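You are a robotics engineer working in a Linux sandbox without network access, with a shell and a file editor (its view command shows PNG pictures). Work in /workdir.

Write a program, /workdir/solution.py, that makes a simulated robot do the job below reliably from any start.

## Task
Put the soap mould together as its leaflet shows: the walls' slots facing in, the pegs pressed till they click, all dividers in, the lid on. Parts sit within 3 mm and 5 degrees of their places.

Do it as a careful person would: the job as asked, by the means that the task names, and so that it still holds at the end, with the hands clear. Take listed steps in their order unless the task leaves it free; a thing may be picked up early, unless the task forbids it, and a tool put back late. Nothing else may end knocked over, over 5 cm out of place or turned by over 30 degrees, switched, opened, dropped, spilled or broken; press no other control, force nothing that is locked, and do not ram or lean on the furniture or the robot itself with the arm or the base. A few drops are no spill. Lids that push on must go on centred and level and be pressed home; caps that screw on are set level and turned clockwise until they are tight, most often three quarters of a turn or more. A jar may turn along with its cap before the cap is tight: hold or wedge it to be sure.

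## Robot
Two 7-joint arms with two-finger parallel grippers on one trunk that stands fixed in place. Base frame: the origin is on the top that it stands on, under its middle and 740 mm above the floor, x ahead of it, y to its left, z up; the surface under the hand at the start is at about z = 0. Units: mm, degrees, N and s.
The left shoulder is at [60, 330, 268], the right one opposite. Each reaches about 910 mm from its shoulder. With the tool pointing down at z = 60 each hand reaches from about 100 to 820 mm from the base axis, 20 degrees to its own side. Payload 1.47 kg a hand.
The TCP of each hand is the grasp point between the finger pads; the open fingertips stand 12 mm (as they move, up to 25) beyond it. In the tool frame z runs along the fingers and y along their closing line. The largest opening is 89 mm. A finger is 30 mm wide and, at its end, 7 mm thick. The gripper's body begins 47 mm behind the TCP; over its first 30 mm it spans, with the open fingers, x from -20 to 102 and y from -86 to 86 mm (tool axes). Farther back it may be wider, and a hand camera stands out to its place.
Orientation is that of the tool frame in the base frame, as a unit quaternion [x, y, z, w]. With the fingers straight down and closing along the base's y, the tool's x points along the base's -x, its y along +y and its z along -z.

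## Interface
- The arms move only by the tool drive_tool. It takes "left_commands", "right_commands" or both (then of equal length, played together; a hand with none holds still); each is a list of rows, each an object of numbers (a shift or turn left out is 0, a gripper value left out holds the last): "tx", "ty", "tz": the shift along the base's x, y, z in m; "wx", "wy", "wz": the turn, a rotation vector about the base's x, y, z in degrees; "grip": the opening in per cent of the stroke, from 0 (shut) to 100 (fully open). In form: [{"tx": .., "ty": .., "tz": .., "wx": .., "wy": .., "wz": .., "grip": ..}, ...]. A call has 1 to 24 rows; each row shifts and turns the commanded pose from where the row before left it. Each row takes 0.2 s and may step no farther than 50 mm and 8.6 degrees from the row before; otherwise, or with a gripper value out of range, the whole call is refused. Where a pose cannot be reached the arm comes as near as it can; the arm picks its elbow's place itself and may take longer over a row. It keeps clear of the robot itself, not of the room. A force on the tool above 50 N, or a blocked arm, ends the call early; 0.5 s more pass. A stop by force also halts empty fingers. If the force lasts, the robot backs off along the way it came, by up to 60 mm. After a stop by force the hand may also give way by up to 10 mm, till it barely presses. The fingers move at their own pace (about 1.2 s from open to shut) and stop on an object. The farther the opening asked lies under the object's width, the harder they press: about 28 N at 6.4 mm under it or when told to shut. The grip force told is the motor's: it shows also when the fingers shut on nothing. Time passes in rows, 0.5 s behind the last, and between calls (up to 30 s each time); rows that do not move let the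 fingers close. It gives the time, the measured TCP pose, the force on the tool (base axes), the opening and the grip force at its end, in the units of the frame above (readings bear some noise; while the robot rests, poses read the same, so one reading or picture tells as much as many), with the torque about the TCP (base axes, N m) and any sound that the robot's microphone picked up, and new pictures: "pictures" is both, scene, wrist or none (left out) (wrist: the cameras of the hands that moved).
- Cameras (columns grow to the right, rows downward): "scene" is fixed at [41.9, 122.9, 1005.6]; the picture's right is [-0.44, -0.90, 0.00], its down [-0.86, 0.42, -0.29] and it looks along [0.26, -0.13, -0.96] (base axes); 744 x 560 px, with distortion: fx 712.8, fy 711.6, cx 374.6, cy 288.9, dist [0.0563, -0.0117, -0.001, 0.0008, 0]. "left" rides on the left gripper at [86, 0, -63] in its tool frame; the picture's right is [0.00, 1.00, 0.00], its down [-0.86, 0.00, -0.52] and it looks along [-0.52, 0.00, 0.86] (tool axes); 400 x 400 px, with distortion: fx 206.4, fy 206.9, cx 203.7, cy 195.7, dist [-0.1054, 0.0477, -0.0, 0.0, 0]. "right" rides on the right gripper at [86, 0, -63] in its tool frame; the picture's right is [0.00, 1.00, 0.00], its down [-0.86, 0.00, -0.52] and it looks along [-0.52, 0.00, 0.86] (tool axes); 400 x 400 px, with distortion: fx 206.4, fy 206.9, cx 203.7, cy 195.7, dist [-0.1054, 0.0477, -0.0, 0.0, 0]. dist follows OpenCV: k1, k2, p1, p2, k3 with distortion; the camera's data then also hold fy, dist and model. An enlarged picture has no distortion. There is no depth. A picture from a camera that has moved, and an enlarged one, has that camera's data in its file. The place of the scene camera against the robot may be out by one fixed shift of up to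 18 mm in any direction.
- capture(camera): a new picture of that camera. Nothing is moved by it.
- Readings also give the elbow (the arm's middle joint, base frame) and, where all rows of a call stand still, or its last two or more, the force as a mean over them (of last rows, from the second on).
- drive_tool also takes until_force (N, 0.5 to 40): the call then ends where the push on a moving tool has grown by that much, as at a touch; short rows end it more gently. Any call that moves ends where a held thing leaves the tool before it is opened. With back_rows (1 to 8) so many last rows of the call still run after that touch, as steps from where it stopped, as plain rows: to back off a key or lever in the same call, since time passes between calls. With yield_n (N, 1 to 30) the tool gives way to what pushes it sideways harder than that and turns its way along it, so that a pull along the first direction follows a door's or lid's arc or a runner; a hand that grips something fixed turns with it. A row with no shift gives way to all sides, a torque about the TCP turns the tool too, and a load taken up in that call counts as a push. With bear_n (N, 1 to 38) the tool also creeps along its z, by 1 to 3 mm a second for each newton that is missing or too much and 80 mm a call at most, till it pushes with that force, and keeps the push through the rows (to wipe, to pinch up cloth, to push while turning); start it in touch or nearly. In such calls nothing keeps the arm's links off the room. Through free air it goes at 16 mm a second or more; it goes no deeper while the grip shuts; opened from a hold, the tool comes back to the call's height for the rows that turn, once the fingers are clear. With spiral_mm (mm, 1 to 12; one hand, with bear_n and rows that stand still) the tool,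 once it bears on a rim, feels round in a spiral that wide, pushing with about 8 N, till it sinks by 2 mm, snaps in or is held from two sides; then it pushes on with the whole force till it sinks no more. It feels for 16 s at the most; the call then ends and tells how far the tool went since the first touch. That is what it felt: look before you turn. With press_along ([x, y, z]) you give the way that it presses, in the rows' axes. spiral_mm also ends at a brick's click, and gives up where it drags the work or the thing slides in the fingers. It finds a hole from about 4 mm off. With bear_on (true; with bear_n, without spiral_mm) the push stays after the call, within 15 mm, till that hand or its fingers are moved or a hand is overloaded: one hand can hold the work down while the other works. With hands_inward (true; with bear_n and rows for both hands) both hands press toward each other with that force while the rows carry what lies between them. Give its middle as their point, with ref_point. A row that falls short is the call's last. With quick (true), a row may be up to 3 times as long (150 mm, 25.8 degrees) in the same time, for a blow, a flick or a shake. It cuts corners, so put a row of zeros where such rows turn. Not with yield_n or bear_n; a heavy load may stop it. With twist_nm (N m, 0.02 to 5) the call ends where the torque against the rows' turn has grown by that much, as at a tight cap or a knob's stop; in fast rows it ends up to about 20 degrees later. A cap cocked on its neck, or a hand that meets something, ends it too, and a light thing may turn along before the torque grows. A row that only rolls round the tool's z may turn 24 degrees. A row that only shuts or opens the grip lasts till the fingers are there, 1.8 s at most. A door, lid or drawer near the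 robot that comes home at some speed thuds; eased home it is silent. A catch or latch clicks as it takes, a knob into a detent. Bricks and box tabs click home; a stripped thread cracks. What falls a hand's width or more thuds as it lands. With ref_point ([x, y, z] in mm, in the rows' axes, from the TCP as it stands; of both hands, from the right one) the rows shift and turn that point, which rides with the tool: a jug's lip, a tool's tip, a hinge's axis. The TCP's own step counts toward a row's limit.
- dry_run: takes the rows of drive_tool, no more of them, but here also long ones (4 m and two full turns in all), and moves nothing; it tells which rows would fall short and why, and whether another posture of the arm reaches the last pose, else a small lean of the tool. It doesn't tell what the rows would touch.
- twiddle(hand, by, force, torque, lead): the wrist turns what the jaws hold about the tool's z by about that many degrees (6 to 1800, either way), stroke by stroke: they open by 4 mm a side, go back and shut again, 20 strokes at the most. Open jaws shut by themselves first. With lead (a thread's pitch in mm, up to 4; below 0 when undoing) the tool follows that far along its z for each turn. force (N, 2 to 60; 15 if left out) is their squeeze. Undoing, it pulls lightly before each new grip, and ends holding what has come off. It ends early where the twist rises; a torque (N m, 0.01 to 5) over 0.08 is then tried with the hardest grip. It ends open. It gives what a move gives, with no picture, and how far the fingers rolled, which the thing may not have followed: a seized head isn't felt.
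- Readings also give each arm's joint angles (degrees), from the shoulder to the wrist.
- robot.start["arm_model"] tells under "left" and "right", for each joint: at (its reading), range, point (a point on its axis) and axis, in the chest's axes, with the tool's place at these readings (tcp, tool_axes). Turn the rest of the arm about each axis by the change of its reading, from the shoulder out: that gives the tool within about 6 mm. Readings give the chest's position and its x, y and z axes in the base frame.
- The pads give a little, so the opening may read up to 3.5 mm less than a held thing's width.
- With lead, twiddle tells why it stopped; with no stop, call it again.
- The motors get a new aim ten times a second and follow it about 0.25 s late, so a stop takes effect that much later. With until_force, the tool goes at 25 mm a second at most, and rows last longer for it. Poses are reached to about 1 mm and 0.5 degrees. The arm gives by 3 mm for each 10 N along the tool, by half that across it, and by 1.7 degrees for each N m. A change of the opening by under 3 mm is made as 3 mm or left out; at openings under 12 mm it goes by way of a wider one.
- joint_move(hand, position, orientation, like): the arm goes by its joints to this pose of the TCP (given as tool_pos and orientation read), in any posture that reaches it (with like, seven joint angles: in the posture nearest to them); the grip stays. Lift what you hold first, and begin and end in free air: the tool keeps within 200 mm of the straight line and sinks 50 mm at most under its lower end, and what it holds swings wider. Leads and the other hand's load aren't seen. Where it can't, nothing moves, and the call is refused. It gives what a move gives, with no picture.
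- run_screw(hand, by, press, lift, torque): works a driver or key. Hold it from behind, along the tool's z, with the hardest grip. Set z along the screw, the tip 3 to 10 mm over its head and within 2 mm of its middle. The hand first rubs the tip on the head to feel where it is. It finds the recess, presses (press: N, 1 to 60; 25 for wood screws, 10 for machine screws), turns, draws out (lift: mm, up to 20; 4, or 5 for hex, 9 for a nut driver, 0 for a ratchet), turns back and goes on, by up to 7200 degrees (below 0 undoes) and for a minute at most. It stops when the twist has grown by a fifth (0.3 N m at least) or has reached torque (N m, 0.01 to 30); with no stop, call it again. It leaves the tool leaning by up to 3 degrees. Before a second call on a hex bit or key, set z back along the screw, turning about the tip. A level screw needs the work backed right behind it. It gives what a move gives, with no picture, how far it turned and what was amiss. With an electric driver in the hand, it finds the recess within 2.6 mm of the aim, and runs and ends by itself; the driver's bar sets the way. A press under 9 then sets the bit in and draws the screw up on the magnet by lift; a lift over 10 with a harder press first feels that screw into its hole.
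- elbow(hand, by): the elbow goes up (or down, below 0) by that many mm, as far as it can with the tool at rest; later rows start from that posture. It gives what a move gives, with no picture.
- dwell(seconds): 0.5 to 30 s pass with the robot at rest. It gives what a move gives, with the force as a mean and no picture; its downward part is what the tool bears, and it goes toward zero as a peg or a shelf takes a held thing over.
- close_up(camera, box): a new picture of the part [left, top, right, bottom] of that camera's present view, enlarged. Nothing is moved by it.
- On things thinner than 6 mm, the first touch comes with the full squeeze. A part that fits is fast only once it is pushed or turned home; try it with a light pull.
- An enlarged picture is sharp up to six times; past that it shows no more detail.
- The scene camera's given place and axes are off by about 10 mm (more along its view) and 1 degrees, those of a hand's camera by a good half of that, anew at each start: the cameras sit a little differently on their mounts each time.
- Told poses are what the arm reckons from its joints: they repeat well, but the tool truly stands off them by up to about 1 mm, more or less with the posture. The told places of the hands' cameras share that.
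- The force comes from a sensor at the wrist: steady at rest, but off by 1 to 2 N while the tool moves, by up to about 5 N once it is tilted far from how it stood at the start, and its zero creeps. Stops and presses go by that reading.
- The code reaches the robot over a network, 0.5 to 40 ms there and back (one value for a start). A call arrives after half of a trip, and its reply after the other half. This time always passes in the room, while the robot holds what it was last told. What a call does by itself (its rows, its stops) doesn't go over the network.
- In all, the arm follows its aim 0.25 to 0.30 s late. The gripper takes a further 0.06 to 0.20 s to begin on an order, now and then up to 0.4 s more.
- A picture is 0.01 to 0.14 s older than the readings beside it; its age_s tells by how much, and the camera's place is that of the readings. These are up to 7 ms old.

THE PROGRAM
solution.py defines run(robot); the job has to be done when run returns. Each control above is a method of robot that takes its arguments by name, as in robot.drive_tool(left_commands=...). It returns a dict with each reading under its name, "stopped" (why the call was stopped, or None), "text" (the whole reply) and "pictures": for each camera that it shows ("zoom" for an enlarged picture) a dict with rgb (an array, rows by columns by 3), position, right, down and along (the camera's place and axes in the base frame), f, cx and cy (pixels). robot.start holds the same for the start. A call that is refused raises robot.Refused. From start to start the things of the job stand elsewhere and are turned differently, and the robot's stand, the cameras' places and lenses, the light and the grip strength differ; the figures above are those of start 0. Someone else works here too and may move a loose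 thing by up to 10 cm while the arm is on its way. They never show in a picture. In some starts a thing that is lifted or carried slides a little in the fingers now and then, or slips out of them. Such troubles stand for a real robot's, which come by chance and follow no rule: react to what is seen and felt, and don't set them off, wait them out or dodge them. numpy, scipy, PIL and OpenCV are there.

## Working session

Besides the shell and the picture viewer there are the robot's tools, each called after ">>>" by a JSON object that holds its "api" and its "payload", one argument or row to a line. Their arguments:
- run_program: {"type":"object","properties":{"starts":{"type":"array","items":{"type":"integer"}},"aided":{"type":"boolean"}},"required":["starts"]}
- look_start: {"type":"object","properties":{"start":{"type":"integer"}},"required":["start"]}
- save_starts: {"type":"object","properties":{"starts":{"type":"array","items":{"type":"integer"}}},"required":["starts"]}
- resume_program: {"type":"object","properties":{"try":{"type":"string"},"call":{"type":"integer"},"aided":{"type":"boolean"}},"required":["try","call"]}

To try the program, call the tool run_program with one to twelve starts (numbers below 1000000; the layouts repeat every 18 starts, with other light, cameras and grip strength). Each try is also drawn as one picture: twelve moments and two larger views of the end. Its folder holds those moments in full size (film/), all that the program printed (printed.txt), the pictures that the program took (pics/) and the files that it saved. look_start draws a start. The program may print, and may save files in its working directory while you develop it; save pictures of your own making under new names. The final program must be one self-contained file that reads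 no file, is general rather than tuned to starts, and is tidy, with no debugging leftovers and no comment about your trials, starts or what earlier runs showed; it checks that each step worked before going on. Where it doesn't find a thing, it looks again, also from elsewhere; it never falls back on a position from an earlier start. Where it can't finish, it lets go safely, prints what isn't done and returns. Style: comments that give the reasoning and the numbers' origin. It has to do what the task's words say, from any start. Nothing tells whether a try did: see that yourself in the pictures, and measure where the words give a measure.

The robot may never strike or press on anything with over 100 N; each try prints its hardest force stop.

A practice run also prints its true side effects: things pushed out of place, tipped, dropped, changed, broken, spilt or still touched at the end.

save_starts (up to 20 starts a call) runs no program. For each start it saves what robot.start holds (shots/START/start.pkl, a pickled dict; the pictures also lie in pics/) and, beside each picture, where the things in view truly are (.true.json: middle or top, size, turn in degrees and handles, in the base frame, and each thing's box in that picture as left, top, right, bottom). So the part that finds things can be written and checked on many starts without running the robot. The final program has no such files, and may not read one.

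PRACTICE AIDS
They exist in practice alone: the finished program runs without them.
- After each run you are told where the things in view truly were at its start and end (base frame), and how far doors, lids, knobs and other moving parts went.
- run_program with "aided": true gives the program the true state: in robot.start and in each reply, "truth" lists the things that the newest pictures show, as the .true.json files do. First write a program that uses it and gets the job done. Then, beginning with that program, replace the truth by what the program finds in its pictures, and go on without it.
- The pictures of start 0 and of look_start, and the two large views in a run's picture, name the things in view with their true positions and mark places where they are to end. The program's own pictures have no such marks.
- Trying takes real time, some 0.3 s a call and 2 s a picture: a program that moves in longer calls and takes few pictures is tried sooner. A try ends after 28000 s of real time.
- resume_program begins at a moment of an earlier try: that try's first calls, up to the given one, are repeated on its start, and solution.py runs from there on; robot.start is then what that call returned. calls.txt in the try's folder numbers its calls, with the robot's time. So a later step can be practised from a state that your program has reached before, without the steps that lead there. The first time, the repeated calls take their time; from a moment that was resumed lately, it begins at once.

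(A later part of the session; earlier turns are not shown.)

```bash
cd /workdir && wc -l src/*.py dev/*.py && cat solution.py dev/harness.py
```

```text
   203 src/a_geom.py
   199 src/b_parts.py
   127 src/c2_search.py
   208 src/c_vision.py
    63 src/d_kin.py
   186 src/e_arm.py
   174 src/f_scene.py
   222 src/g_plan.py
   457 src/h_job.py
   130 dev/ba.py
    15 dev/ba14.py
    15 dev/common.py
    21 dev/dbg.py
     4 dev/edit.py
     5 dev/entry.py
    25 dev/evalcal.py
    12 dev/evalfind.py
    22 dev/evalplan.py
     4 dev/grip0.py
    60 dev/harness.py
     9 dev/mont.py
    21 dev/ortho0.py
    28 dev/rec_survey.py
     8 dev/rp.py
     8 dev/sheet.py
    14 dev/t1.py
    18 dev/t10.py
    19 dev/t11.py
    15 dev/t12.py
    25 dev/t13.py
     9 dev/t14.py
    21 dev/t2.py
    11 dev/t3.py
    10 dev/t4.py
    10 dev/t5.py
    16 dev/t6.py
     4 dev/t7.py
     8 dev/t8.py
     8 dev/t9.py
    44 dev/xlib.py
  2458 total
import sys; sys.path[:0]=['/workdir/dev','/workdir/src']
import harness
def run(robot):
    harness.h_job.PATIENCE=10
    job=harness.make(robot); harness.guarded(job,job.run)
"""Development entry: runs src/h_job with logging of every call and pickles of the recent views."""
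import os; os.environ['OPENBLAS_NUM_THREADS']='1'
import sys,pickle,time,traceback,collections,copy
import builtins
builtins.note=lambda *w:None
builtins.extra=lambda arm:[l for l in arm.reply['text'].split('\n') if not l.startswith(('time','left_','right_','chest','left joints','right joints')) and 'as much as was asked' not in l]
import h_job
from h_job import *
cv2.setNumThreads(1)
np.set_printoptions(precision=2,suppress=True,linewidth=200)
ALL=[BASE,RACK,BOARD,LEAFLET,SIDE,END,PEG,LONG,SHORT,LID]; NAMES='base rack board leaflet side end peg long short lid'.split()
class Rec:
    def __init__(s,r,log): s.r=r; s.Refused=r.Refused; s.start=r.start; s.n=0; s.log=log; s.truth=None; s.t=0
    def __getattr__(s,n):
        def f(**k):
            s.n+=1
            o=getattr(s.r,n)(**k); s.t=o.get('time',s.t)
            if o.get('truth'): s.truth=o['truth']
            if n not in('close_up',): s.log.write(f"#{s.n} {n} {[(a,b) for a,b in k.items() if 'comm' not in a and a not in('like','orientation','position')]} {o['text']!r}\n"); s.log.flush()
            return o
        return f
def state(job):
    sc=job.scene
    return dict(last=job.last_place,mould=sc.mould.pose,built=[(KINDS.index(k),n) for k,n in sc.built],stands=[(ALL.index(t.shape),t.pose) for t in sc.stands],loose=[(ALL.index(t.shape),t.pose) for t in sc.loose],
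        arms=[(a.mount.copy(),a.aim,a.load and (ALL.index(a.load.shape),a.load.pose),a.width) for a in job.arms])
def restore(job,S):
    sc=job.scene; sc.mould=Thing(BASE,S['mould']); sc.built=[]
    for k,n in S['built']: sc.loose=[0]; sc.build(KINDS[k],n,0)
    job.uncalibrated=[]; job.surveyed=True; job.last_place=S.get('last')
    sc.stands=[Thing(ALL[k],p) for k,p in S['stands']]; sc.loose=[Thing(ALL[k],p) for k,p in S['loose']]
    for a,(m,aim,ld,w) in zip(job.arms,S['arms']): a.mount[:]=m; a.aim=aim; a.load=ld and Thing(ALL[ld[0]],ld[1]); a.width=w
def make(robot,resume=None):
    rec=Rec(robot,open('replies.txt','w')); out=open('log.txt','w'); states={}
    if resume:
        first=pickle.load(open(f'/workdir/runs/{resume[0]}/first.pkl','rb')); rec.start={**first,**{k:v for k,v in robot.dwell(seconds=0.5).items() if k!='pictures'}}; rec.n=resume[1]+1
    pickle.dump(dict(rec.start),open('first.pkl','wb'))
    job=Job(rec); job.rec=rec
    if resume:
        S=pickle.load(open(f'/workdir/runs/{resume[0]}/states.pkl','rb')); restore(job,S[max(k for k in S if k<=resume[1])])
    def note(*w):
        print(f'#{rec.n} {rec.t:.0f}s',*[round(x,2) if isinstance(x,float) else x for x in w],file=out,flush=True)
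        if job.scene.mould: states[rec.n]=state(job); pickle.dump(states,open('states.pkl','wb'))
    builtins.note=note; job.note=note
    os.makedirs('views',exist_ok=True); cover=Arm.cover
    def cov(arm,p,g):
        vs=cover(arm,p,g); keep=[]
        for v in vs:
            c=copy.copy(v); c.rgb=cv2.imencode('.jpg',v.rgb,[1,95,cv2.IMWRITE_JPEG_SAMPLING_FACTOR,cv2.IMWRITE_JPEG_SAMPLING_FACTOR_444])[1]; keep.append(c)
        pickle.dump(keep,open(f'views/{rec.n}.pkl','wb')); return vs
    Arm.cover=cov
    rc=Scene.recognise
    def recog(sc,v,*a,**k):
        t=time.time(); rc(sc,v,*a,**k); note('survey',len(v),round(time.time()-t),' '.join(f"{NAMES[ALL.index(x.shape)]}{x.support:.2f}({x.middle[0]:.0f},{x.middle[1]:.0f},{x.middle[2]:.0f})" for x in sc.stands+sc.loose))
    Scene.recognise=recog
    return job
def guarded(job,f):
    t=time.time()
    try: f()
    except Exception: job.note(traceback.format_exc()); print(traceback.format_exc()[-500:])
    print('real',round(time.time()-t),'cpu',round(time.process_time()))
```

```bash
cd /workdir && cat src/h_job.py
```

```text
from g_plan import *
# ---------------------------------------------------------------------------
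# The job.
# ---------------------------------------------------------------------------

# Camera places for looking over the left half of the table, as (eye, target, the way the camera
# stands out); the right half mirrors them. A second survey uses the second pair, and so on.
STATIONS = ((((480, 500, 440), (380, 330, 0), 50), ((230, 170, 440), (350, 260, 0), 180)),
            (((250, 560, 440), (350, 380, 0), 130), ((430, 110, 440), (390, 250, 0), -110)))
# Slack of a part between the fingers (tool axes): it can only slide and turn on the pads.
SNUG, SLID = (1.5, 0.6, 1.0, 0.3, 1.0, 0.3), (6, 0.6, 5, 0.3, 6, 0.3)
TOLERANCE = 2.5  # how far a part may seem off its seat; the task allows 3 mm
PATIENCE = 24  # steps spent on one part before the job is given up; two or three are usual


def grid(xs, ys, z=20):
    return np.array([(x, y, z) for x in np.linspace(*xs, 13) for y in np.linspace(*ys, 13)])


class Job:
    def __init__(self, robot):
        readings = dict(robot.start)
        self.arms = [Arm(robot, side, readings) for side in ("left", "right")]
        self.scene = Scene()
        self.planner = Planner(self.scene, self.arms)
        self.uncalibrated = list(self.arms)
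        self.surveys = 0
        self.surveyed = False   # whether all has gone as expected since the last survey
        self.last_place = None  # where the part being worked on was last known to be
        self.tries = 0          # how often the part in hand has been tried as it is held
        self.setbacks = (Trouble, robot.Refused)

    # --- moving about ---

    def go(self, arm, goal):
        start, way = self.planner.route(arm, goal)
        try:
            if start[2, 3] > arm.aim[2, 3] + 1:
                arm.move(start)
            for pose, joints in way:
                arm.jump(pose, joints)
            if arm.aim[2, 3] > goal[2, 3] + 0.1:
                arm.move(goal)
        except OutOfReach:
            arm.refused.append(goal)
            raise

    def park(self, arm):
        if apart(arm.aim, arm.parking)[0] > 5:
            self.go(arm, arm.parking)

    def travel(self, arm, goal):
        self.park(self.planner.other(arm))
        self.go(arm, goal)

    def lift(self, arm):
        """Draw the held part straight up, slowly while it may still rub on its neighbours."""
        for height, stride in ((35, 8.0), (CARRY, 20.0)):
            rise = height - arm.held.points[:, 2].min()
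            if rise > 3:
                arm.move(moved(arm.aim, rise * EZ), stride)

    # --- looking ---

    def look_from(self, arm, eyes, points, grain):
        pose = self.planner.lookout(arm, eyes, points.mean(0))
        if pose is None:
            return []
        self.travel(arm, pose)
        return arm.cover(points, grain)

    def look_with_either(self, eyes, points, grain):
        """The arm that is near and has a comfortable reach goes first."""
        target = points.mean(0)
        arm = min(self.arms, key=lambda arm: abs(length(target - arm.model.shoulder) - 480)
                  + length(target - arm.pose[:3, 3]) / 4)
        return (self.look_from(arm, eyes, points, grain)
                or self.look_from(self.planner.other(arm), eyes, points, grain))

    def find_mould(self, arms):
        """Search around where it was, or at first in the middle of the table. A hand that holds
        a part stays lower."""
        mould = self.scene.mould
        middle = np.array([*(mould.middle[:2] if mould else (330, 50)), 0])
        for arm, (x, y) in itertools.product(arms, ((-30, 10), (50, -130), (50, 130))):
            views = self.look_from(arm, [middle + (x, y, 340 if arm.load else 480)],
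                                   middle + grid((-230, 230), (-270, 270)), 0.9)
            fit = self.scene.sight_mould(EdgeVolume(views, AREA), views)
            note("find mould", round(fit.support, 2), fit.middle, yaw_of(fit.pose))
            if fit.support > 0.6:
                self.scene.mould = Thing(fit.shape, levelled(fit.pose))
                return
        raise Trouble("the mould is not to be seen")

    def calibrate_camera(self, arm):
        """Look at the base from both sides, and with the wrist turned both ways."""
        mould, sightings = self.scene.mould, []
        above = shift(*mould.middle[:2], 250) @ turn(EZ, arm.outward(mould.middle))
        for aside, yaw in ((130, 0), (-20, 120), (20, -120), (-130, 0)):
            poses = (above @ shift(-back, aside) @ turn(EZ, yaw) @ DOWN for back in (40, 90, 0, 140))
            self.travel(arm, min(poses, key=lambda pose: max(self.planner.strain(arm, pose), 2)))
            views = arm.cover(mould.points, 1.0)
            around = mould.middle[:2] + [[-40], [40]]
            fit = self.scene.sight_mould(EdgeVolume(views, around), views)
            sightings += [(view, fit.pose) for view in views]
        mount, pose, misfit = calibrate(sightings, mould.pose)
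        note("calib", arm.side, mount[:3, 3], rotvec(mount), pose[:2, 3], yaw_of(pose), misfit)
        if misfit > 1.0:
            self.scene.mould = None
            raise Trouble("the pictures of the base do not agree")
        arm.mount[:], mould.pose = mount, pose

    def survey(self):
        """Look over the whole table and find everything on it."""
        views, overviews = [], []
        for arm in self.arms:
            arm.grip(STROKE)
            mirror = np.array([1, arm.sign, 1])
            for eye, target, yaw in STATIONS[self.surveys % len(STATIONS)]:
                self.travel(arm, viewpoint(eye * mirror, target * mirror, yaw * arm.sign))
                views += arm.cover(grid((100, 660), (20, 620)) * mirror, 0.8)
                overviews.append(arm.picture([0, 0, *arm.lens.size]))
        self.surveys, self.surveyed = self.surveys + 1, True
        self.scene.recognise(views, overviews)

    def hunt(self, kind):
        """After a mishap, look closer where it happened, unless all of this kind show clearly."""
        clear = [fit for fit in self.scene.parts(kind) if fit.support > 0.72]
        if self.last_place is None or len(clear) == len(self.scene.free_seats(kind)):
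            return
        place, views = self.last_place * (1, 1, 0), []
        for angle in range(0, 360, 120):
            eyes = [place + turn(EZ, angle + 50 * self.surveys)[:3, :3] @ (out, 0, 340) for out in (150, 80)]
            views += self.look_with_either(eyes, place + grid((-190, 190), (-190, 190)), 0.6)
        self.scene.hunt(kind, place, views)
        note("hunt", [(round(t.support, 2), t.middle, round(tilt_of(t.pose))) for t in self.scene.parts(kind)])

    def look_around(self, thing):
        """Close pictures of a thing from both of its sides, from where most of it shows."""
        axes, views = level_axes(thing.shape, thing.pose), []
        points, solids = thing.points[::5], self.scene.solids(thing)

        def hidden(eye):
            hits = [ray_hits(apply(inv(pose), points), apply(inv(pose), eye), boxes, -1.0)
                    for boxes, pose in solids]
            return round(3 * np.any(hits, axis=0).mean())

        for side in BOTH:
            eyes = [apply(axes @ turn(EZ, side * angle), (out, 0, 230))
                    for out in (110, 50) for angle in (90, 55, 125, 15, 165)]
            views += self.look_with_either(sorted(eyes, key=hidden), thing.points, 0.35)
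        return views

    def inspect(self, thing):
        fit = fit_part(thing.shape, thing.pose, self.look_around(thing), self.scene.solids(thing))
        note("  inspect", round(fit.support, 2), fit.middle, fit.middle - thing.middle, round(tilt_of(fit.pose), 1))
        if fit.support < 0.5:
            raise Trouble("it is not where it was")
        thing.pose, self.last_place = fit.pose, fit.middle

    def see_part(self, arm, thing):
        """Measure a part from the hand that is about to take it. One camera place tells little
        about heights, so these stay as they are."""
        fit = Fit(thing.shape, thing.pose, arm.cover(thing.points, 0.3), self.scene.solids(thing),
                  (3, 3, 0.4, 0.3, 0.3, 2))
        note("  hover", round(fit.support, 2), *between(thing.pose, fit.pose))
        if fit.support < 0.45:
            raise Trouble("it is not where it was")
        thing.pose = fit.pose

    def see_load(self, arm, views, doubt=False):
        """Measure how the part sits between the fingers. In doubt it is also sought far
        from where it sat."""
        held, pads = arm.held, arm.pose @ shift(z=15)
        fit = Fit(held.shape, held.pose, views, [], SNUG, pads)
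        slides = (itertools.product(range(-36, 37, 12), (-20, -10, 0, 10), range(-24, 25, 12))
                  if doubt or fit.support < 0.5 else [(0, 0, 0)])
        slid = best_of(Fit(held.shape, pads @ shift(x, 0, z) @ turn(EY, angle) @ inv(pads) @ held.pose,
                           views, [], SLID, pads) for x, z, angle in slides)
        snug = fit
        if slid.support > fit.support + 0.03:
            fit = slid
        note("  load", round(snug.support, 2), round(slid.support, 2), round(fit.amount), *between(arm.load.pose, inv(arm.pose) @ fit.pose))
        if fit.support < 0.45 or not arm.grips(arm.width):
            raise Trouble("it does not sit in the fingers as it should")
        arm.load.pose = inv(arm.pose) @ fit.pose

    def see_mould(self, views, solids, slack):
        """The mould's pose as these pictures show it. It is not levelled: the camera's own small
        errors then cancel against those of a part in the same pictures."""
        mould = self.scene.mould
        fit = Fit(mould.shape, mould.pose, views, self.scene.solids(mould) + solids,
                  (slack, slack, 0.7, 0.2, 0.2, slack / 2))
        note("  mould", round(fit.support, 2), round(fit.amount), *between(mould.pose, fit.pose))
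        if fit.support < 0.5:
            raise Trouble("the mould is not where it was")
        mould.pose = levelled(fit.pose)
        return fit.pose

    # --- taking hold ---

    def fetch(self, kind):
        """Take up the handiest part of this kind, unless it turns out to be in its seat already."""
        things = self.scene.parts(kind)
        if not things:
            raise Trouble("it is not to be seen")
        # A part that has come to lie on the mould is in the way of the others.
        things = [thing for thing in things if self.scene.mould.distance([thing.middle * (1, 1, 0)]) <= 0] or things
        first = len(things) > 1 and self.planner.pick(kind, things)
        thing = first.thing if first else things[self.surveys % len(things)]
        self.inspect(thing)
        beside, above, number = self.scene.nearest_seat(kind, thing.pose)
        if kind.shape is PEG and beside < 6 and above < 18:
            arm = self.press_peg(self.arms, kind.seats[number])
            self.check_seat(arm, kind, thing, number)
        elif max(beside, above) < TOLERANCE:
            self.scene.build(kind, number, thing)
        else:
            self.take(self.planner.pick(kind, [thing]))

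    def close_on(self, arm, shape, grip, planned):
        """Shut the fingers on a part that was to be taken with the tool at `planned`."""
        arm.grip(max(grip.width - 10, 0))
        note("  grip", arm.opening, grip.width, arm.read("ft_force"), arm.read("gripper_force"))
        if not arm.grips(grip.width):
            raise Trouble("the fingers did not close on it")
        x, _, z = apply(inv(arm.pose), planned[:3, 3])
        arm.load, arm.width = Thing(shape, shift(x, 0, z) @ inv(grip.pose)), grip.width
        self.tries = 0

    def take(self, pick):
        if not pick:
            raise Trouble("the fingers have no room to take it")
        note("  pick", pick.arm.side, "lean", round(lean_of(pick.tool)), pick.opening, pick.grip.pose[:3, 3])
        arm, thing = pick.arm, pick.thing
        self.planner.failed.append((arm, pick.tool))
        arm.grip(pick.opening)
        self.travel(arm, pick.tool @ shift(z=-HOVER))
        self.see_part(arm, thing)
        if not arm.can_drive(pick.tool, moved(pick.tool, CARRY * EZ)):
            raise Trouble("the arm cannot reach it that way")
        arm.move(pick.tool @ shift(z=-40))
        if not arm.feel(pick.tool @ shift(z=-6), stride=5.0):
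            arm.feel(pick.tool)
        note("  down", *between(pick.tool, arm.pose), bool(arm.reply["stopped"]))
        if apart(arm.pose, pick.tool)[0] > 3.5:
            raise Trouble("the fingers met something on their way")
        self.see_part(arm, thing)
        self.close_on(arm, thing.shape, pick.grip, pick.tool)
        self.scene.loose.remove(thing)
        self.lift(arm)
        self.see_load(arm, arm.cover(arm.held.points, 0.3))
        self.planner.failed.pop()

    def pass_over(self, giver, kind, pose, twin, grip):
        """Hand the part to the other hand, which takes it from its top."""
        taker = self.planner.other(giver)
        taker.grip(grip.width + 14)
        self.travel(giver, pose @ inv(giver.load.pose))
        self.go(taker, pose @ twin @ grip.pose @ shift(z=-100))
        taker.move(pose @ twin @ grip.pose @ shift(z=-45))
        views = taker.cover(giver.held.points, 0.25)
        for view in views:
            view.blockers.append((gripper_boxes(giver.width), giver.pose))
        self.see_load(giver, views + giver.cover(giver.held.points, 0.25))
        # The two arms disagree by a millimetre or two, so the taker's own picture decides.
        fit = Fit(kind.shape, giver.held.pose, views, [], (1.5, 1.5, 1.5, 0.3, 0.3, 0.3))
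        note("  pass", round(fit.support, 2), *between(giver.held.pose, fit.pose))
        tool = fit.pose @ twin @ grip.pose
        taker.move(tool @ shift(z=-35))
        taker.feel(tool, stride=4.0)
        note("  in", *between(tool, taker.pose), taker.reply["stopped"])
        if apart(taker.pose, tool)[0] > 3.5:
            raise Trouble("the other hand did not get to it")
        self.close_on(taker, kind.shape, grip, tool)
        giver.let_go(giver.width + 14)
        giver.move(giver.aim @ shift(z=-80), stride=15.0)

    def release(self, arm, opening):
        thing = arm.held
        self.scene.loose.append(thing)
        self.last_place = thing.middle
        arm.let_go(opening)
        return thing

    def lay_down(self, arm):
        tool = self.planner.laying_down(arm)
        self.travel(arm, moved(tool, 25 * EZ))
        arm.feel(moved(tool, -1.5 * EZ))
        note("  laid", arm.held.middle, *between(tool, arm.pose))
        self.release(arm, arm.width + 14)
        arm.move(arm.aim @ shift(z=-HOVER))

    # --- building ---

    def line_up(self, arm, seat, height, slack):
        """Bring the held part this high over its seat, by pictures that show both. Returns the
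        tool's height with the part home."""
        views = arm.cover(np.vstack([self.scene.mould.points, arm.held.points]), 0.3)
        self.see_load(arm, views)
        goal = self.see_mould(views, [arm.held.solid], slack) @ seat @ inv(arm.load.pose)
        arm.move(moved(goal, height * EZ), stride=8.0)
        return goal[2, 3]

    def lower(self, arm, low_enough):
        """Lower the held part till the tool is at this height. Where it rubs on its guides, a
        light push helps it on; where it stands on a rim, it doesn't."""
        while arm.grips(arm.width):
            arm.feel(at_height(arm.aim, low_enough - 4))
            height = arm.pose[2, 3]
            note("  lower", height - low_enough, arm.read("ft_force"), extra(arm))
            if height < low_enough:
                return True
            arm.press(height - 2.5, 8.0)
            if arm.pose[2, 3] > height - 1.5:
                return False
        raise Trouble("it has slipped out of the fingers")

    def seat(self, arm, kind, number, seat):
        goal = self.scene.mould.pose @ seat @ inv(arm.load.pose)
        self.travel(arm, moved(goal, (CARRY - seat[2, 3]) * EZ))
        self.line_up(arm, seat, kind.entry + 12, 5.0)
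        home = self.line_up(arm, seat, kind.entry + 4, 1.5)
        # A peg runs freely through the wall's foot and is tight for its last 12 to 15 mm.
        short = 16.0 if kind.shape is PEG else TOLERANCE
        radii = [0, 1.5, 2.5, 4.0]
        while arm.pose[2, 3] > home + short and not self.lower(arm, home + short):
            if not radii:
                raise Trouble("it does not go in")
            radius = radii.pop(0)
            if radius:
                arm.search(radius)
                note("  search", arm.pose[2, 3] - home, arm.read("ft_force"), extra(arm))
            else:
                arm.move(moved(arm.aim, 5 * EZ))
                home = self.line_up(arm, seat, arm.pose[2, 3] - home - 2, 1.5)
        clicked = arm.press(home - 3, 10.0)
        note("  home", arm.pose[2, 3] - home, clicked)
        if arm.pose[2, 3] < home - 3 and not clicked:
            raise Trouble("there was no seat under it")
        thing = self.release(arm, finger_room(arm.pose, arm.width, self.scene.things())[1])
        if kind.shape is PEG and not clicked:
            arm.move(arm.aim @ shift(z=-38))
            self.press_peg([arm], seat)
        else:
            arm.move(arm.aim @ shift(z=-HOVER), stride=15.0)
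        self.check_seat(arm, kind, thing, number)

    def press_peg(self, arms, seat):
        """A peg slides in the grip from about 17 N on, so shut fingertips press it home, with up
        to 43 N (the robot stops at 50). They keep a little away from the end wall."""
        end = np.sign(seat[0, 3])
        home = (self.scene.mould.pose @ shift(*seat[:3, 3] + (3 * end, 0, PEG_TOP + fingertip(0)))
                @ turn(EZ, 90 - 90 * end) @ DOWN)
        arm = min(arms, key=lambda arm: self.planner.strain(arm, home))
        arm.grip(0)
        above = moved(home, 22 * EZ)
        if max(apart(arm.aim, above)) > 40:
            self.travel(arm, moved(home, HOVER * EZ))
        arm.move(above)
        arm.feel(home, stride=3.0)
        clicked = arm.press(home[2, 3] - 4, 43.0)
        note("  press", clicked, *between(home, arm.pose))
        arm.move(moved(arm.aim, 50 * EZ))
        return arm

    def check_seat(self, arm, kind, thing, number):
        """See that the part is in its place; in doubt, look from both sides."""
        for look in (lambda: arm.cover(self.scene.mould.points, 0.4), lambda: self.look_around(thing)):
            views = look()
            mould = self.see_mould(views, [thing.solid], 3.0)
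            fit = Fit(kind.shape, mould @ kind.seats[number], views, self.scene.solids(thing),
                      (1, 1, 3, 2, 2, 1))
            thing.pose = self.scene.mould.pose @ inv(mould) @ fit.pose
            beside, above, _ = self.scene.nearest_seat(kind, thing.pose)
            note("  check", round(fit.support, 2), round(fit.amount), beside, above)
            if fit.support > 0.5 and max(beside, above) < TOLERANCE:
                self.scene.build(kind, number, thing)
                return
        raise Trouble("it does not sit in its place")

    def advance(self, kind):
        """Take the next step with a part of this kind, as things now stand."""
        if not self.scene.mould:
            self.find_mould(self.arms)
        while self.uncalibrated:
            self.calibrate_camera(self.uncalibrated[0])
            self.uncalibrated.pop(0)
        arm = next((arm for arm in self.arms if arm.load), None)
        if not arm:
            if not self.surveyed:
                self.survey()
                self.hunt(kind)
            note(kind.name)
            return self.fetch(kind)
        self.tries += 1
        if self.tries > 3:
            return self.lay_down(arm)
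        if self.tries > 1:
            self.see_load(arm, arm.cover(arm.held.points, 0.3), doubt=True)
            self.find_mould([arm])
        for plan, act in ((self.planner.seating, self.seat), (self.planner.passing, self.pass_over)):
            cost, *way = plan(arm, kind, arm.load.pose, arm.width)
            if cost < np.inf:
                return act(arm, kind, *way)
        return self.lay_down(arm)

    def recover(self):
        """After a setback, bring the hands into free air with what they still hold."""
        self.surveyed = False
        for arm in self.arms:
            if arm.load and not arm.grips(arm.width):
                self.last_place, arm.load = arm.held.middle, None
        for arm in sorted(self.arms, key=lambda arm: bool(arm.load)):
            if arm.load:
                self.lift(arm)
            elif self.planner.room(arm, arm.pose, self.planner.obstacles(arm)) < 25:
                if arm.opening > 1.5 and arm.read("gripper_force") > 5:
                    arm.grip(arm.opening + 10)
                arm.move(arm.aim @ shift(z=-HOVER), stride=15.0)

    def attempt(self, what, step, *arguments):
        """Take a step; if it fails, say so and recover. Returns whether it worked."""
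        try:
            step(*arguments)
            return True
        except self.setbacks as setback:
            print(f"{what}: {setback}")
            note("TROUBLE", setback)
            with contextlib.suppress(*self.setbacks):
                self.recover()
            return False

    def add_part(self, kind):
        free = len(self.scene.free_seats(kind))
        for _ in range(PATIENCE):
            self.attempt(kind.name, self.advance, kind)
            if len(self.scene.free_seats(kind)) < free:
                self.last_place = None
                return True
        return False

    def run(self):
        for kind in [kind for kind in KINDS for _ in self.scene.free_seats(kind)]:
            if not self.add_part(kind):
                print("Not done, still to go in:", ", ".join(
                    f"{len(self.scene.free_seats(left))} x {left.name}"
                    for left in KINDS if self.scene.free_seats(left)))
                break
        for arm in self.arms * 3:
            if not arm.load or self.attempt("letting go", self.lay_down, arm):
                self.attempt("clearing the hands", self.park, arm)
        note("DONE", len(self.scene.built))


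def run(robot):
    Job(robot).run()
```

```bash
cd /workdir && cat src/e_arm.py src/g_plan.py
```

```text
from c_vision import *
from d_kin import *
# ---------------------------------------------------------------------------
# One arm with its gripper and camera.
# ---------------------------------------------------------------------------


class Trouble(Exception):
    """A step did not work out; the caller looks again and retries."""


class OutOfReach(Trouble):
    """The robot would not go to a pose, most often to keep clear of itself."""


class Arm:
    def __init__(self, robot, side, readings):
        self.robot, self.side, self.readings = robot, side, readings
        self.sign = 1 if side == "left" else -1
        chest = frame(*readings["chest axes"], readings["chest position"])
        self.model = Kinematics(readings["arm_model"][side], chest)
        self.mount = np.eye(4)  # the camera's true pose in its told frame
        self.lens = View(readings["pictures"][side], self.mount)
        self.aim = self.pose  # the commanded pose, from which drive_tool's rows go on
        self.load = None      # the held part, with its pose in the tool frame
        self.width = 0.0      # its width between the fingers
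        self.refused = []     # poses that the robot would not go to
        self.reply = {}
        # Out to its own side with the elbow over the column, it leaves the table to the other arm.
        self.parking = shift(380, 600 * self.sign, 330) @ DOWN
        self.parked_skeleton = self.model.skeleton(self.model.posture(self.parking))

    def read(self, name):
        return np.array(self.readings[f"{self.side}_{name}"], float)

    @property
    def pose(self):
        axes = Rotation.from_quat(self.read("orientation")).as_matrix()
        return frame(*axes.T, self.read("tool_pos"))

    @property
    def opening(self):
        return float(self.read("opening"))

    def grips(self, width):
        """Whether the fingers rest on something that wide; their pads give by up to 3.5 mm."""
        return max(width - 4.5, 1.5) < self.opening < width + 2

    @property
    def held(self):
        """The held part, with its pose in the base frame."""
        return self.load and Thing(self.load.shape, self.pose @ self.load.pose)

    def outward(self, point):
        """The direction from the shoulder to the point, as an angle."""
        x, y, _ = point - self.model.shoulder
        return float(np.degrees(np.arctan2(y, x)))

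    def call(self, control, **arguments):
        self.reply = getattr(self.robot, control)(**arguments)
        self.readings.update(self.reply)
        return self.reply["stopped"]

    def rows(self, goals, stride):
        """Rows that lead from the aim through the goals in straight lines."""
        rows = []
        for start, end in zip([self.aim] + goals, goals):
            by, spin = between(start, end)
            count = int(np.ceil(max(length(by) / stride, length(spin) / 8.0, 1.0) - 1e-6))
            values = (np.r_[by / 1000, spin] / count).tolist()
            rows += [dict(zip(("tx", "ty", "tz", "wx", "wy", "wz"), values))] * count
        return rows

    def drive(self, goal, stride=30.0, **options):
        """Go straight to the goal at `stride` mm a row. Returns why the move stopped, or None."""
        rows, (by, spin) = self.rows([goal], stride), between(self.aim, goal)
        for first in range(0, len(rows), 24):
            commands = {f"{self.side}_commands": rows[first:first + 24]}
            stopped = self.call("drive_tool", **commands, **options)
            if stopped:  # the aim stays on the line, as far along as the tool got
                share = np.clip(between(self.aim, self.pose)[0] @ by / max(by @ by, 1.0), 0, 1)
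                self.aim = moved(self.aim, share * by, share * spin)
                return stopped
        self.aim = goal
        return None

    def move(self, goal, stride=30.0):
        """Go through free air."""
        stopped = self.drive(goal, stride)
        if "out of reach" in self.reply["text"] and apart(self.pose, goal)[0] > 6:
            self.aim = self.pose
            raise OutOfReach(f"the {self.side} arm falls short")
        if stopped:
            raise Trouble(f"the {self.side} hand did not get through: {stopped}")
        if apart(self.pose, goal)[0] > 2.5:  # a search leaves the aim a little off
            self.aim = self.pose

    def feel(self, goal, stride=2.0):
        """Go slowly until the goal or a touch. The sensor errs by up to 2 N while moving."""
        return self.drive(goal, stride, until_force=3.5)

    def press(self, height, force):
        """Press down in steps till the tool is at this height, pushes with this force or a click
        is heard, then ease off. Returns whether it clicked.

        The arm gives by 0.5 mm a newton and swerves outward by a quarter of that. This would jam
        a part in its guides, so each step also goes inward and gives way to the side force."""
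        inward, clicked = -turn(EZ, self.outward(self.pose[:3, 3]))[:3, 0], False
        for _ in range(25):
            push = self.read("ft_force")
            note("    step", self.pose[:3, 3], push, extra(self))
            if clicked or self.pose[2, 3] < height or push[2] > force:
                break
            step = np.clip(0.5 * (force - push[2]) + 0.5, 1.0, 3.5) * (0.25 * inward - EZ)
            self.drive(moved(self.aim, step + 0.25 * push * (1, 1, 0)))
            clicked = any(word in self.reply["text"].partition("heard:")[2] for word in ("snap", "click"))
        self.drive(moved(self.aim, between(self.aim, self.pose)[0]))
        return clicked

    def search(self, radius):
        """Bear on the rim under the held part and feel round for the way in."""
        self.call("drive_tool", **{f"{self.side}_commands": [{"tz": 0.0}] * 4}, bear_n=7.0,
                  press_along=[0, 0, -1], spiral_mm=radius)
        self.aim = self.pose

    def can_drive(self, *goals):
        reply = self.robot.dry_run(**{f"{self.side}_commands": self.rows(list(goals), 25.0)})
        return "fall short" not in reply["text"]

    def jump(self, goal, joints):
        """Go to the pose by the joints, in the posture nearest to these angles; free air only.
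        A wide swing that the robot refuses is made in halves."""
        try:
            stopped = self.call("joint_move", hand=self.side, position=goal[:3, 3].tolist(),
                                orientation=Rotation.from_matrix(goal[:3, :3]).as_quat().tolist(),
                                like=joints.tolist())
        except self.robot.Refused as refusal:
            halfway = (self.read("joint angles") + joints) / 2
            if np.abs(joints - halfway).max() < 15:
                raise OutOfReach(f"the {self.side} arm cannot get there: {refusal}") from None
            self.jump(self.model.forward(halfway)[0], halfway)
            self.jump(goal, joints)
            return
        self.aim = self.pose if stopped else goal
        if stopped:
            raise Trouble(f"the {self.side} arm stopped on its way: {stopped}")

    def grip(self, opening):
        if abs(opening - self.opening) > 1:
            row = {"grip": float(np.clip(100 * opening / STROKE, 0, 100))}
            self.call("drive_tool", **{f"{self.side}_commands": [row]})

    def let_go(self, opening):
        self.grip(opening)
        self.load = None

    def picture(self, window):
        """The window (left, top, right, bottom) of the camera's view, enlarged."""
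        reply = self.robot.close_up(camera=self.side, box=[int(v) for v in window])
        return View(reply["pictures"]["zoom"], self.mount, [(finger_boxes(self.opening), self.pose)])

    def cover(self, points, grain):
        """Enlarged pictures, of about `grain` mm a pixel, of those points that are in view."""
        local = apply(inv(self.pose @ CAMERA @ self.mount), points)
        pixels = self.lens.pixels(local)
        seen = self.lens.shows(pixels) & (local[:, 2] > 20)
        if not seen.any():
            return []
        pixels, width = pixels[seen], self.lens.size.min()
        scale = self.lens.focal[0] / np.median(local[seen, 2])
        side = np.clip(grain * scale, 1 / 6, 1) * width
        low = np.maximum(pixels.min(0) - 0.1 * side, 0)
        span = np.minimum(pixels.max(0) + 0.1 * side, self.lens.size) - low
        pitch = span / np.ceil(span / side)
        cells = np.unique(np.floor((pixels - low) / pitch), axis=0)
        corners = np.clip(low + (cells + 0.5) * pitch - side / 2, 0, self.lens.size - side)
        return [self.picture([*corner, *(corner + side)]) for corner in corners]


def viewpoint(eye, target, yaw):
    """The tool pose that puts the camera at `eye` and the target in the middle of what the
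    fingers leave free (12 degrees off the tool's axis). The camera stands out toward `yaw`."""
    sight = unit(np.subtract(target, eye, dtype=float))
    sideways = unit(np.cross(sight, turn(EZ, yaw)[:3, 0]))
    gaze = frame(np.cross(sideways, sight), sideways, sight, eye)
    return gaze @ turn(EY, 12) @ shift(*-CAMERA[:3, 3])
from e_arm import *
from f_scene import *
# ---------------------------------------------------------------------------
# Planning: which hand takes a part how, and along which way. Nothing moves here.
# Costs are rough marks of awkwardness; one mark is a lean of 15 degrees.
# ---------------------------------------------------------------------------

HOVER = 65.0         # the fingers stand this far off for the last look at a part
CARRY = WALL_TOP + 26  # height of a carried part's underside
PASSING, LAYING_DOWN = 2.0, 6.0  # costs of passing a part to the other hand, and of a detour


def lean_of(tool):
    return 180.0 - tilt_of(tool)


def at_height(pose, height):
    return moved(pose, EZ * (height - pose[2, 3]))


def raised(pose, height):
    return at_height(pose, max(height, pose[2, 3]))


def finger_room(tool, width, things):
    """The opening with most room on both sides of the fingers, and that room. The fingertips
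    may come close to what lies under them, so the tool is tried 3 mm short of its place."""
    rooms = [(min(gap, clearance(gripper_boxes(width + 2 * gap), tool @ shift(z=-3), things, 8.0)),
              width + 2 * gap) for gap in (7.0, 4.5, 3.0)]
    most = max(rooms)[0]
    return next(pair for pair in rooms if pair[0] > most - 0.3)


def crampedness(room):
    return 1.5 * max(4.5 - room, 0) if room > 0.8 else np.inf


class Pick:
    """A way to take a part; `twin` is the turn of the part that the grip refers to."""

    def __init__(self, arm, thing, twin, grip, opening):
        self.arm, self.thing, self.twin, self.grip, self.opening = arm, thing, twin, grip, opening

    @property
    def tool(self):
        return self.thing.pose @ self.twin @ self.grip.pose


class Planner:
    def __init__(self, scene, arms):
        self.scene, self.arms = scene, arms
        self.hand = Shape(gripper_boxes(30.0), step=12.0)
        self.failed = []  # (arm, tool pose) of the grips that did not work

    def other(self, arm):
        return self.arms[arm is self.arms[0]]

    def strain(self, arm, *poses):
        """The cost of reaching these poses: far out, tightly folded, or with the elbow back or
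        aside, is worse. The robot keeps the middle lines of its arms 180 to 220 mm apart."""
        costs = []
        for pose in poses:
            joints = arm.model.posture(pose)
            if joints is None or any(np.less(apart(pose, bad), (30, 12)).all() for bad in arm.refused):
                return np.inf
            gaps = arm.model.skeleton(joints)[:, None] - self.other(arm).parked_skeleton
            gap = np.linalg.norm(gaps, axis=2).min()
            if gap < 180:
                return np.inf
            reach = length((pose[:3, 3] - arm.model.shoulder)[:2])
            _, lift, roll, fold, *_, wrist = joints
            costs.append(max(-lift - 55, 0) / 15 + abs(roll) / 60 + max(fold - 172, 0) / 10
                         + abs(wrist) / 300 + max(230 - gap, 0) / 20
                         + reach / 1000 + max(reach - 550, 0) / 60)
        return max(costs)

    def room(self, arm, tool, things):
        """How clear the hand and what it holds would be of the things."""
        room = clearance(gripper_boxes(arm.opening), tool, things)
        if arm.load:
            room = clearance(arm.load.shape.boxes, tool @ arm.load.pose, things, max(room, 0))
        return room

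    def obstacles(self, arm):
        other = self.other(arm)
        return self.scene.things() + [Thing(self.hand, other.pose)] + [other.held] * bool(other.load)

    def route(self, arm, goal):
        """A pose to rise to, and the (pose, joints) to go through by the joints from there.

        The lowest clear way is taken. Where a long part would swing into something, the wrist
        makes its whole turn at one place along the way."""
        things, best = self.obstacles(arm), (4.0, None)
        for height in (0, 120, 160, 220, 300):
            start, end = raised(arm.aim, height), raised(goal, height)
            first, last = arm.model.follow(arm.read("joint angles"), start), arm.model.posture(end)
            if first is None or last is None:
                continue
            for share in (None, 0.5, 1.0, 0.0):
                stops = [] if share is None else [np.r_[(first + share * (last - first))[:6], wrist]
                                                  for wrist in (first[6], last[6])]
                room = 30.0
                for a, b in zip([first] + stops, stops + [last]):
                    for joints in np.linspace(a, b, int(np.abs((b - a) / SWEEP_STEPS).max()) + 2):
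                        if room > best[0]:
                            room = min(room, self.room(arm, arm.model.forward(joints)[0], things))
                if room > best[0]:
                    way = [(arm.model.forward(joints)[0], joints) for joints in stops]
                    best = (room, (start, way + [(end, last)]))
                if best[0] > 18:
                    return best[1]
        if not best[1]:
            raise Trouble(f"the {arm.side} hand has no clear way")
        return best[1]

    def lookout(self, arm, eyes, target):
        """A clear tool pose for looking at the target from the first of the eyes that allows one."""
        for eye in eyes:
            poses = [viewpoint(eye, target, arm.outward(target) + yaw)
                     for yaw in (0, -60, 60, -120, 120)]
            for pose in sorted(poses, key=lambda tool: max(lean_of(tool), 28)):
                if self.strain(arm, pose) < 1.6 and self.room(arm, pose, self.scene.things()) > 25:
                    return pose
        return None

    def seating(self, arm, kind, load, width):
        """The cost, number and pose (in the base's frame) of the best seat for a part held so."""
        options = []
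        for number in self.scene.free_seats(kind):
            for twin in kind.twins[::max(len(kind.twins) // 4, 1)]:
                seat = kind.seats[number] @ twin
                tool = self.scene.mould.pose @ seat @ inv(load)
                cost = crampedness(finger_room(tool, width, self.scene.things())[0])
                if kind.shape is PEG:  # the camera should see the hole, not the wall before it
                    cost += 4 * ((seat @ inv(load))[0, 0] * seat[0, 3] < -50)
                if cost < np.inf:
                    cost += self.strain(arm, tool, moved(tool, EZ * (CARRY - seat[2, 3])))
                options.append((cost, number, seat))
        return min(options, key=lambda option: option[0])

    def passing(self, giver, kind, load, width):
        """The cost, the part's pose in the air and the other hand's grip (its twin and itself)
        for passing on a part held so. The two hands lean toward each other."""
        taker, giving = self.other(giver), inv(load)
        hand = [Thing(Shape(gripper_boxes(width), step=6.0), giving)]
        options = []
        for twin, grip in itertools.product(kind.twins[::max(len(kind.twins) // 4, 1)], kind.grips):
            if grip.from_top and lean_of(grip.pose) < 1:
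                taking = twin @ grip.pose
                room = clearance(finger_boxes(grip.width + 14), taking, hand, 8.0)
                if room > 2.5 and clearance(HAND_BODY, taking, hand, 8.0) > 5:
                    parallel = abs(taking[:3, 1] @ giving[:3, 1])  # crossed grips square it up
                    options.append((grip.cost + parallel + (8 - room) / 8, twin, grip))
        places = sorted(((x, y, 150) for x in (330, 400) for y in range(-240, 241, 80)),
                        key=lambda place: abs(place[1] - 200 * giver.sign) / 10
                        - min(self.scene.mould.distance([np.multiply(place, (1, 1, 0))])[0], 90))
        for cost, twin, grip in sorted(options, key=lambda option: option[0])[:6]:
            taking = twin @ grip.pose
            if self.seating(taker, kind, inv(taking), grip.width)[0] == np.inf:
                continue
            up, across = (unit(-giving[:3, 2] - taking[:3, 2]),
                          unit(taking[:3, 2] - giving[:3, 2]) * giver.sign)
            attitude = inv(frame(np.cross(across, up), across, up, kind.shape.middle))
            for limit, place, yaw in itertools.product((1.1, 3.0), places[:6], (0, -30, 30)):
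                pose = shift(*place) @ turn(EZ, yaw) @ attitude
                tools = [pose @ giving, pose @ taking]
                if (min(clearance(gripper_boxes(60), tool, self.scene.things()) for tool in tools) > 20
                        and clearance(kind.shape.boxes, pose, self.scene.things()) > 20
                        and all(self.strain(arm, tool, tool @ shift(z=-100)) < limit
                                for arm, tool in zip((giver, taker), tools))):
                    return cost, pose, twin, grip
        return np.inf, None, None, None

    def laying_down(self, arm):
        """The tool pose that lays the held part on the table, in the open and in easy reach."""
        held, things = arm.held, self.scene.things(TABLE)
        axes = level_axes(held.shape, held.pose)
        attitude = inv(axes) @ held.pose
        attitude[:3, 3] = 0
        if held.shape is PEG and attitude[0, 2] > 0:  # tip outward, as the camera will be
            attitude = turn(EZ, 180) @ attitude
        spots = np.array([(x, y, 10.0) for x in range(160, 600, 20) for y in range(-420, 421, 20)])
        space = np.min([thing.distance(spots) for thing in things], axis=0)
        outward = (spots - arm.model.shoulder)[:, :2]
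        cost = (np.abs(np.hypot(*outward.T) - 330) / 5 + np.linalg.norm(spots - held.middle, axis=1) / 20
                - np.minimum(space, length(held.shape.high - held.shape.low) / 2 + 35))
        for limit, k, yaw in itertools.product((1.3, 3.0), np.argsort(cost)[:60], (0, -45, 45, -90, 90, 180)):
            heading = arm.outward(spots[k]) + yaw
            pose = shift(*spots[k, :2]) @ turn(EZ, heading) @ resting(held.shape, attitude, 0)
            tool = pose @ inv(arm.load.pose)
            if self.room(arm, tool, things) > 15 and self.strain(arm, tool, moved(tool, 90 * EZ)) < limit:
                return tool
        raise Trouble("there is no free place on the table")

    def pick(self, kind, things):
        """The best way to take one of these parts, or None."""
        options = []
        for thing, twin, grip in itertools.product(things, kind.twins, kind.grips):
            lean = lean_of(thing.pose @ twin @ grip.pose)
            if lean < 48:
                options.append((grip.cost + lean / 15 + PASSING * (not grip.from_top), thing, twin, grip))

        @functools.cache
        def sequel(arm, grip):
            plan = self.seating if grip.from_top else self.passing
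            return min(plan(arm, kind, inv(grip.pose), grip.width)[0] / 4, LAYING_DOWN)

        best, bound = None, 25.0
        for cost, thing, twin, grip in sorted(options, key=lambda option: option[0]):
            if cost >= bound:
                break
            tool = thing.pose @ twin @ grip.pose
            room, opening = finger_room(tool, grip.width, self.scene.things(thing))
            for arm in self.arms:
                total = cost + crampedness(room) + sum(
                    3 for who, pose in self.failed if who is arm and max(apart(pose, tool)) < 8)
                if total < bound:
                    total += self.strain(arm, tool, tool @ shift(z=-HOVER), moved(tool, CARRY * EZ))
                if total < bound and total + sequel(arm, grip) < bound:
                    best, bound = Pick(arm, thing, twin, grip, opening), total + sequel(arm, grip)
        note("  plan", round(bound, 1))
        return best
```

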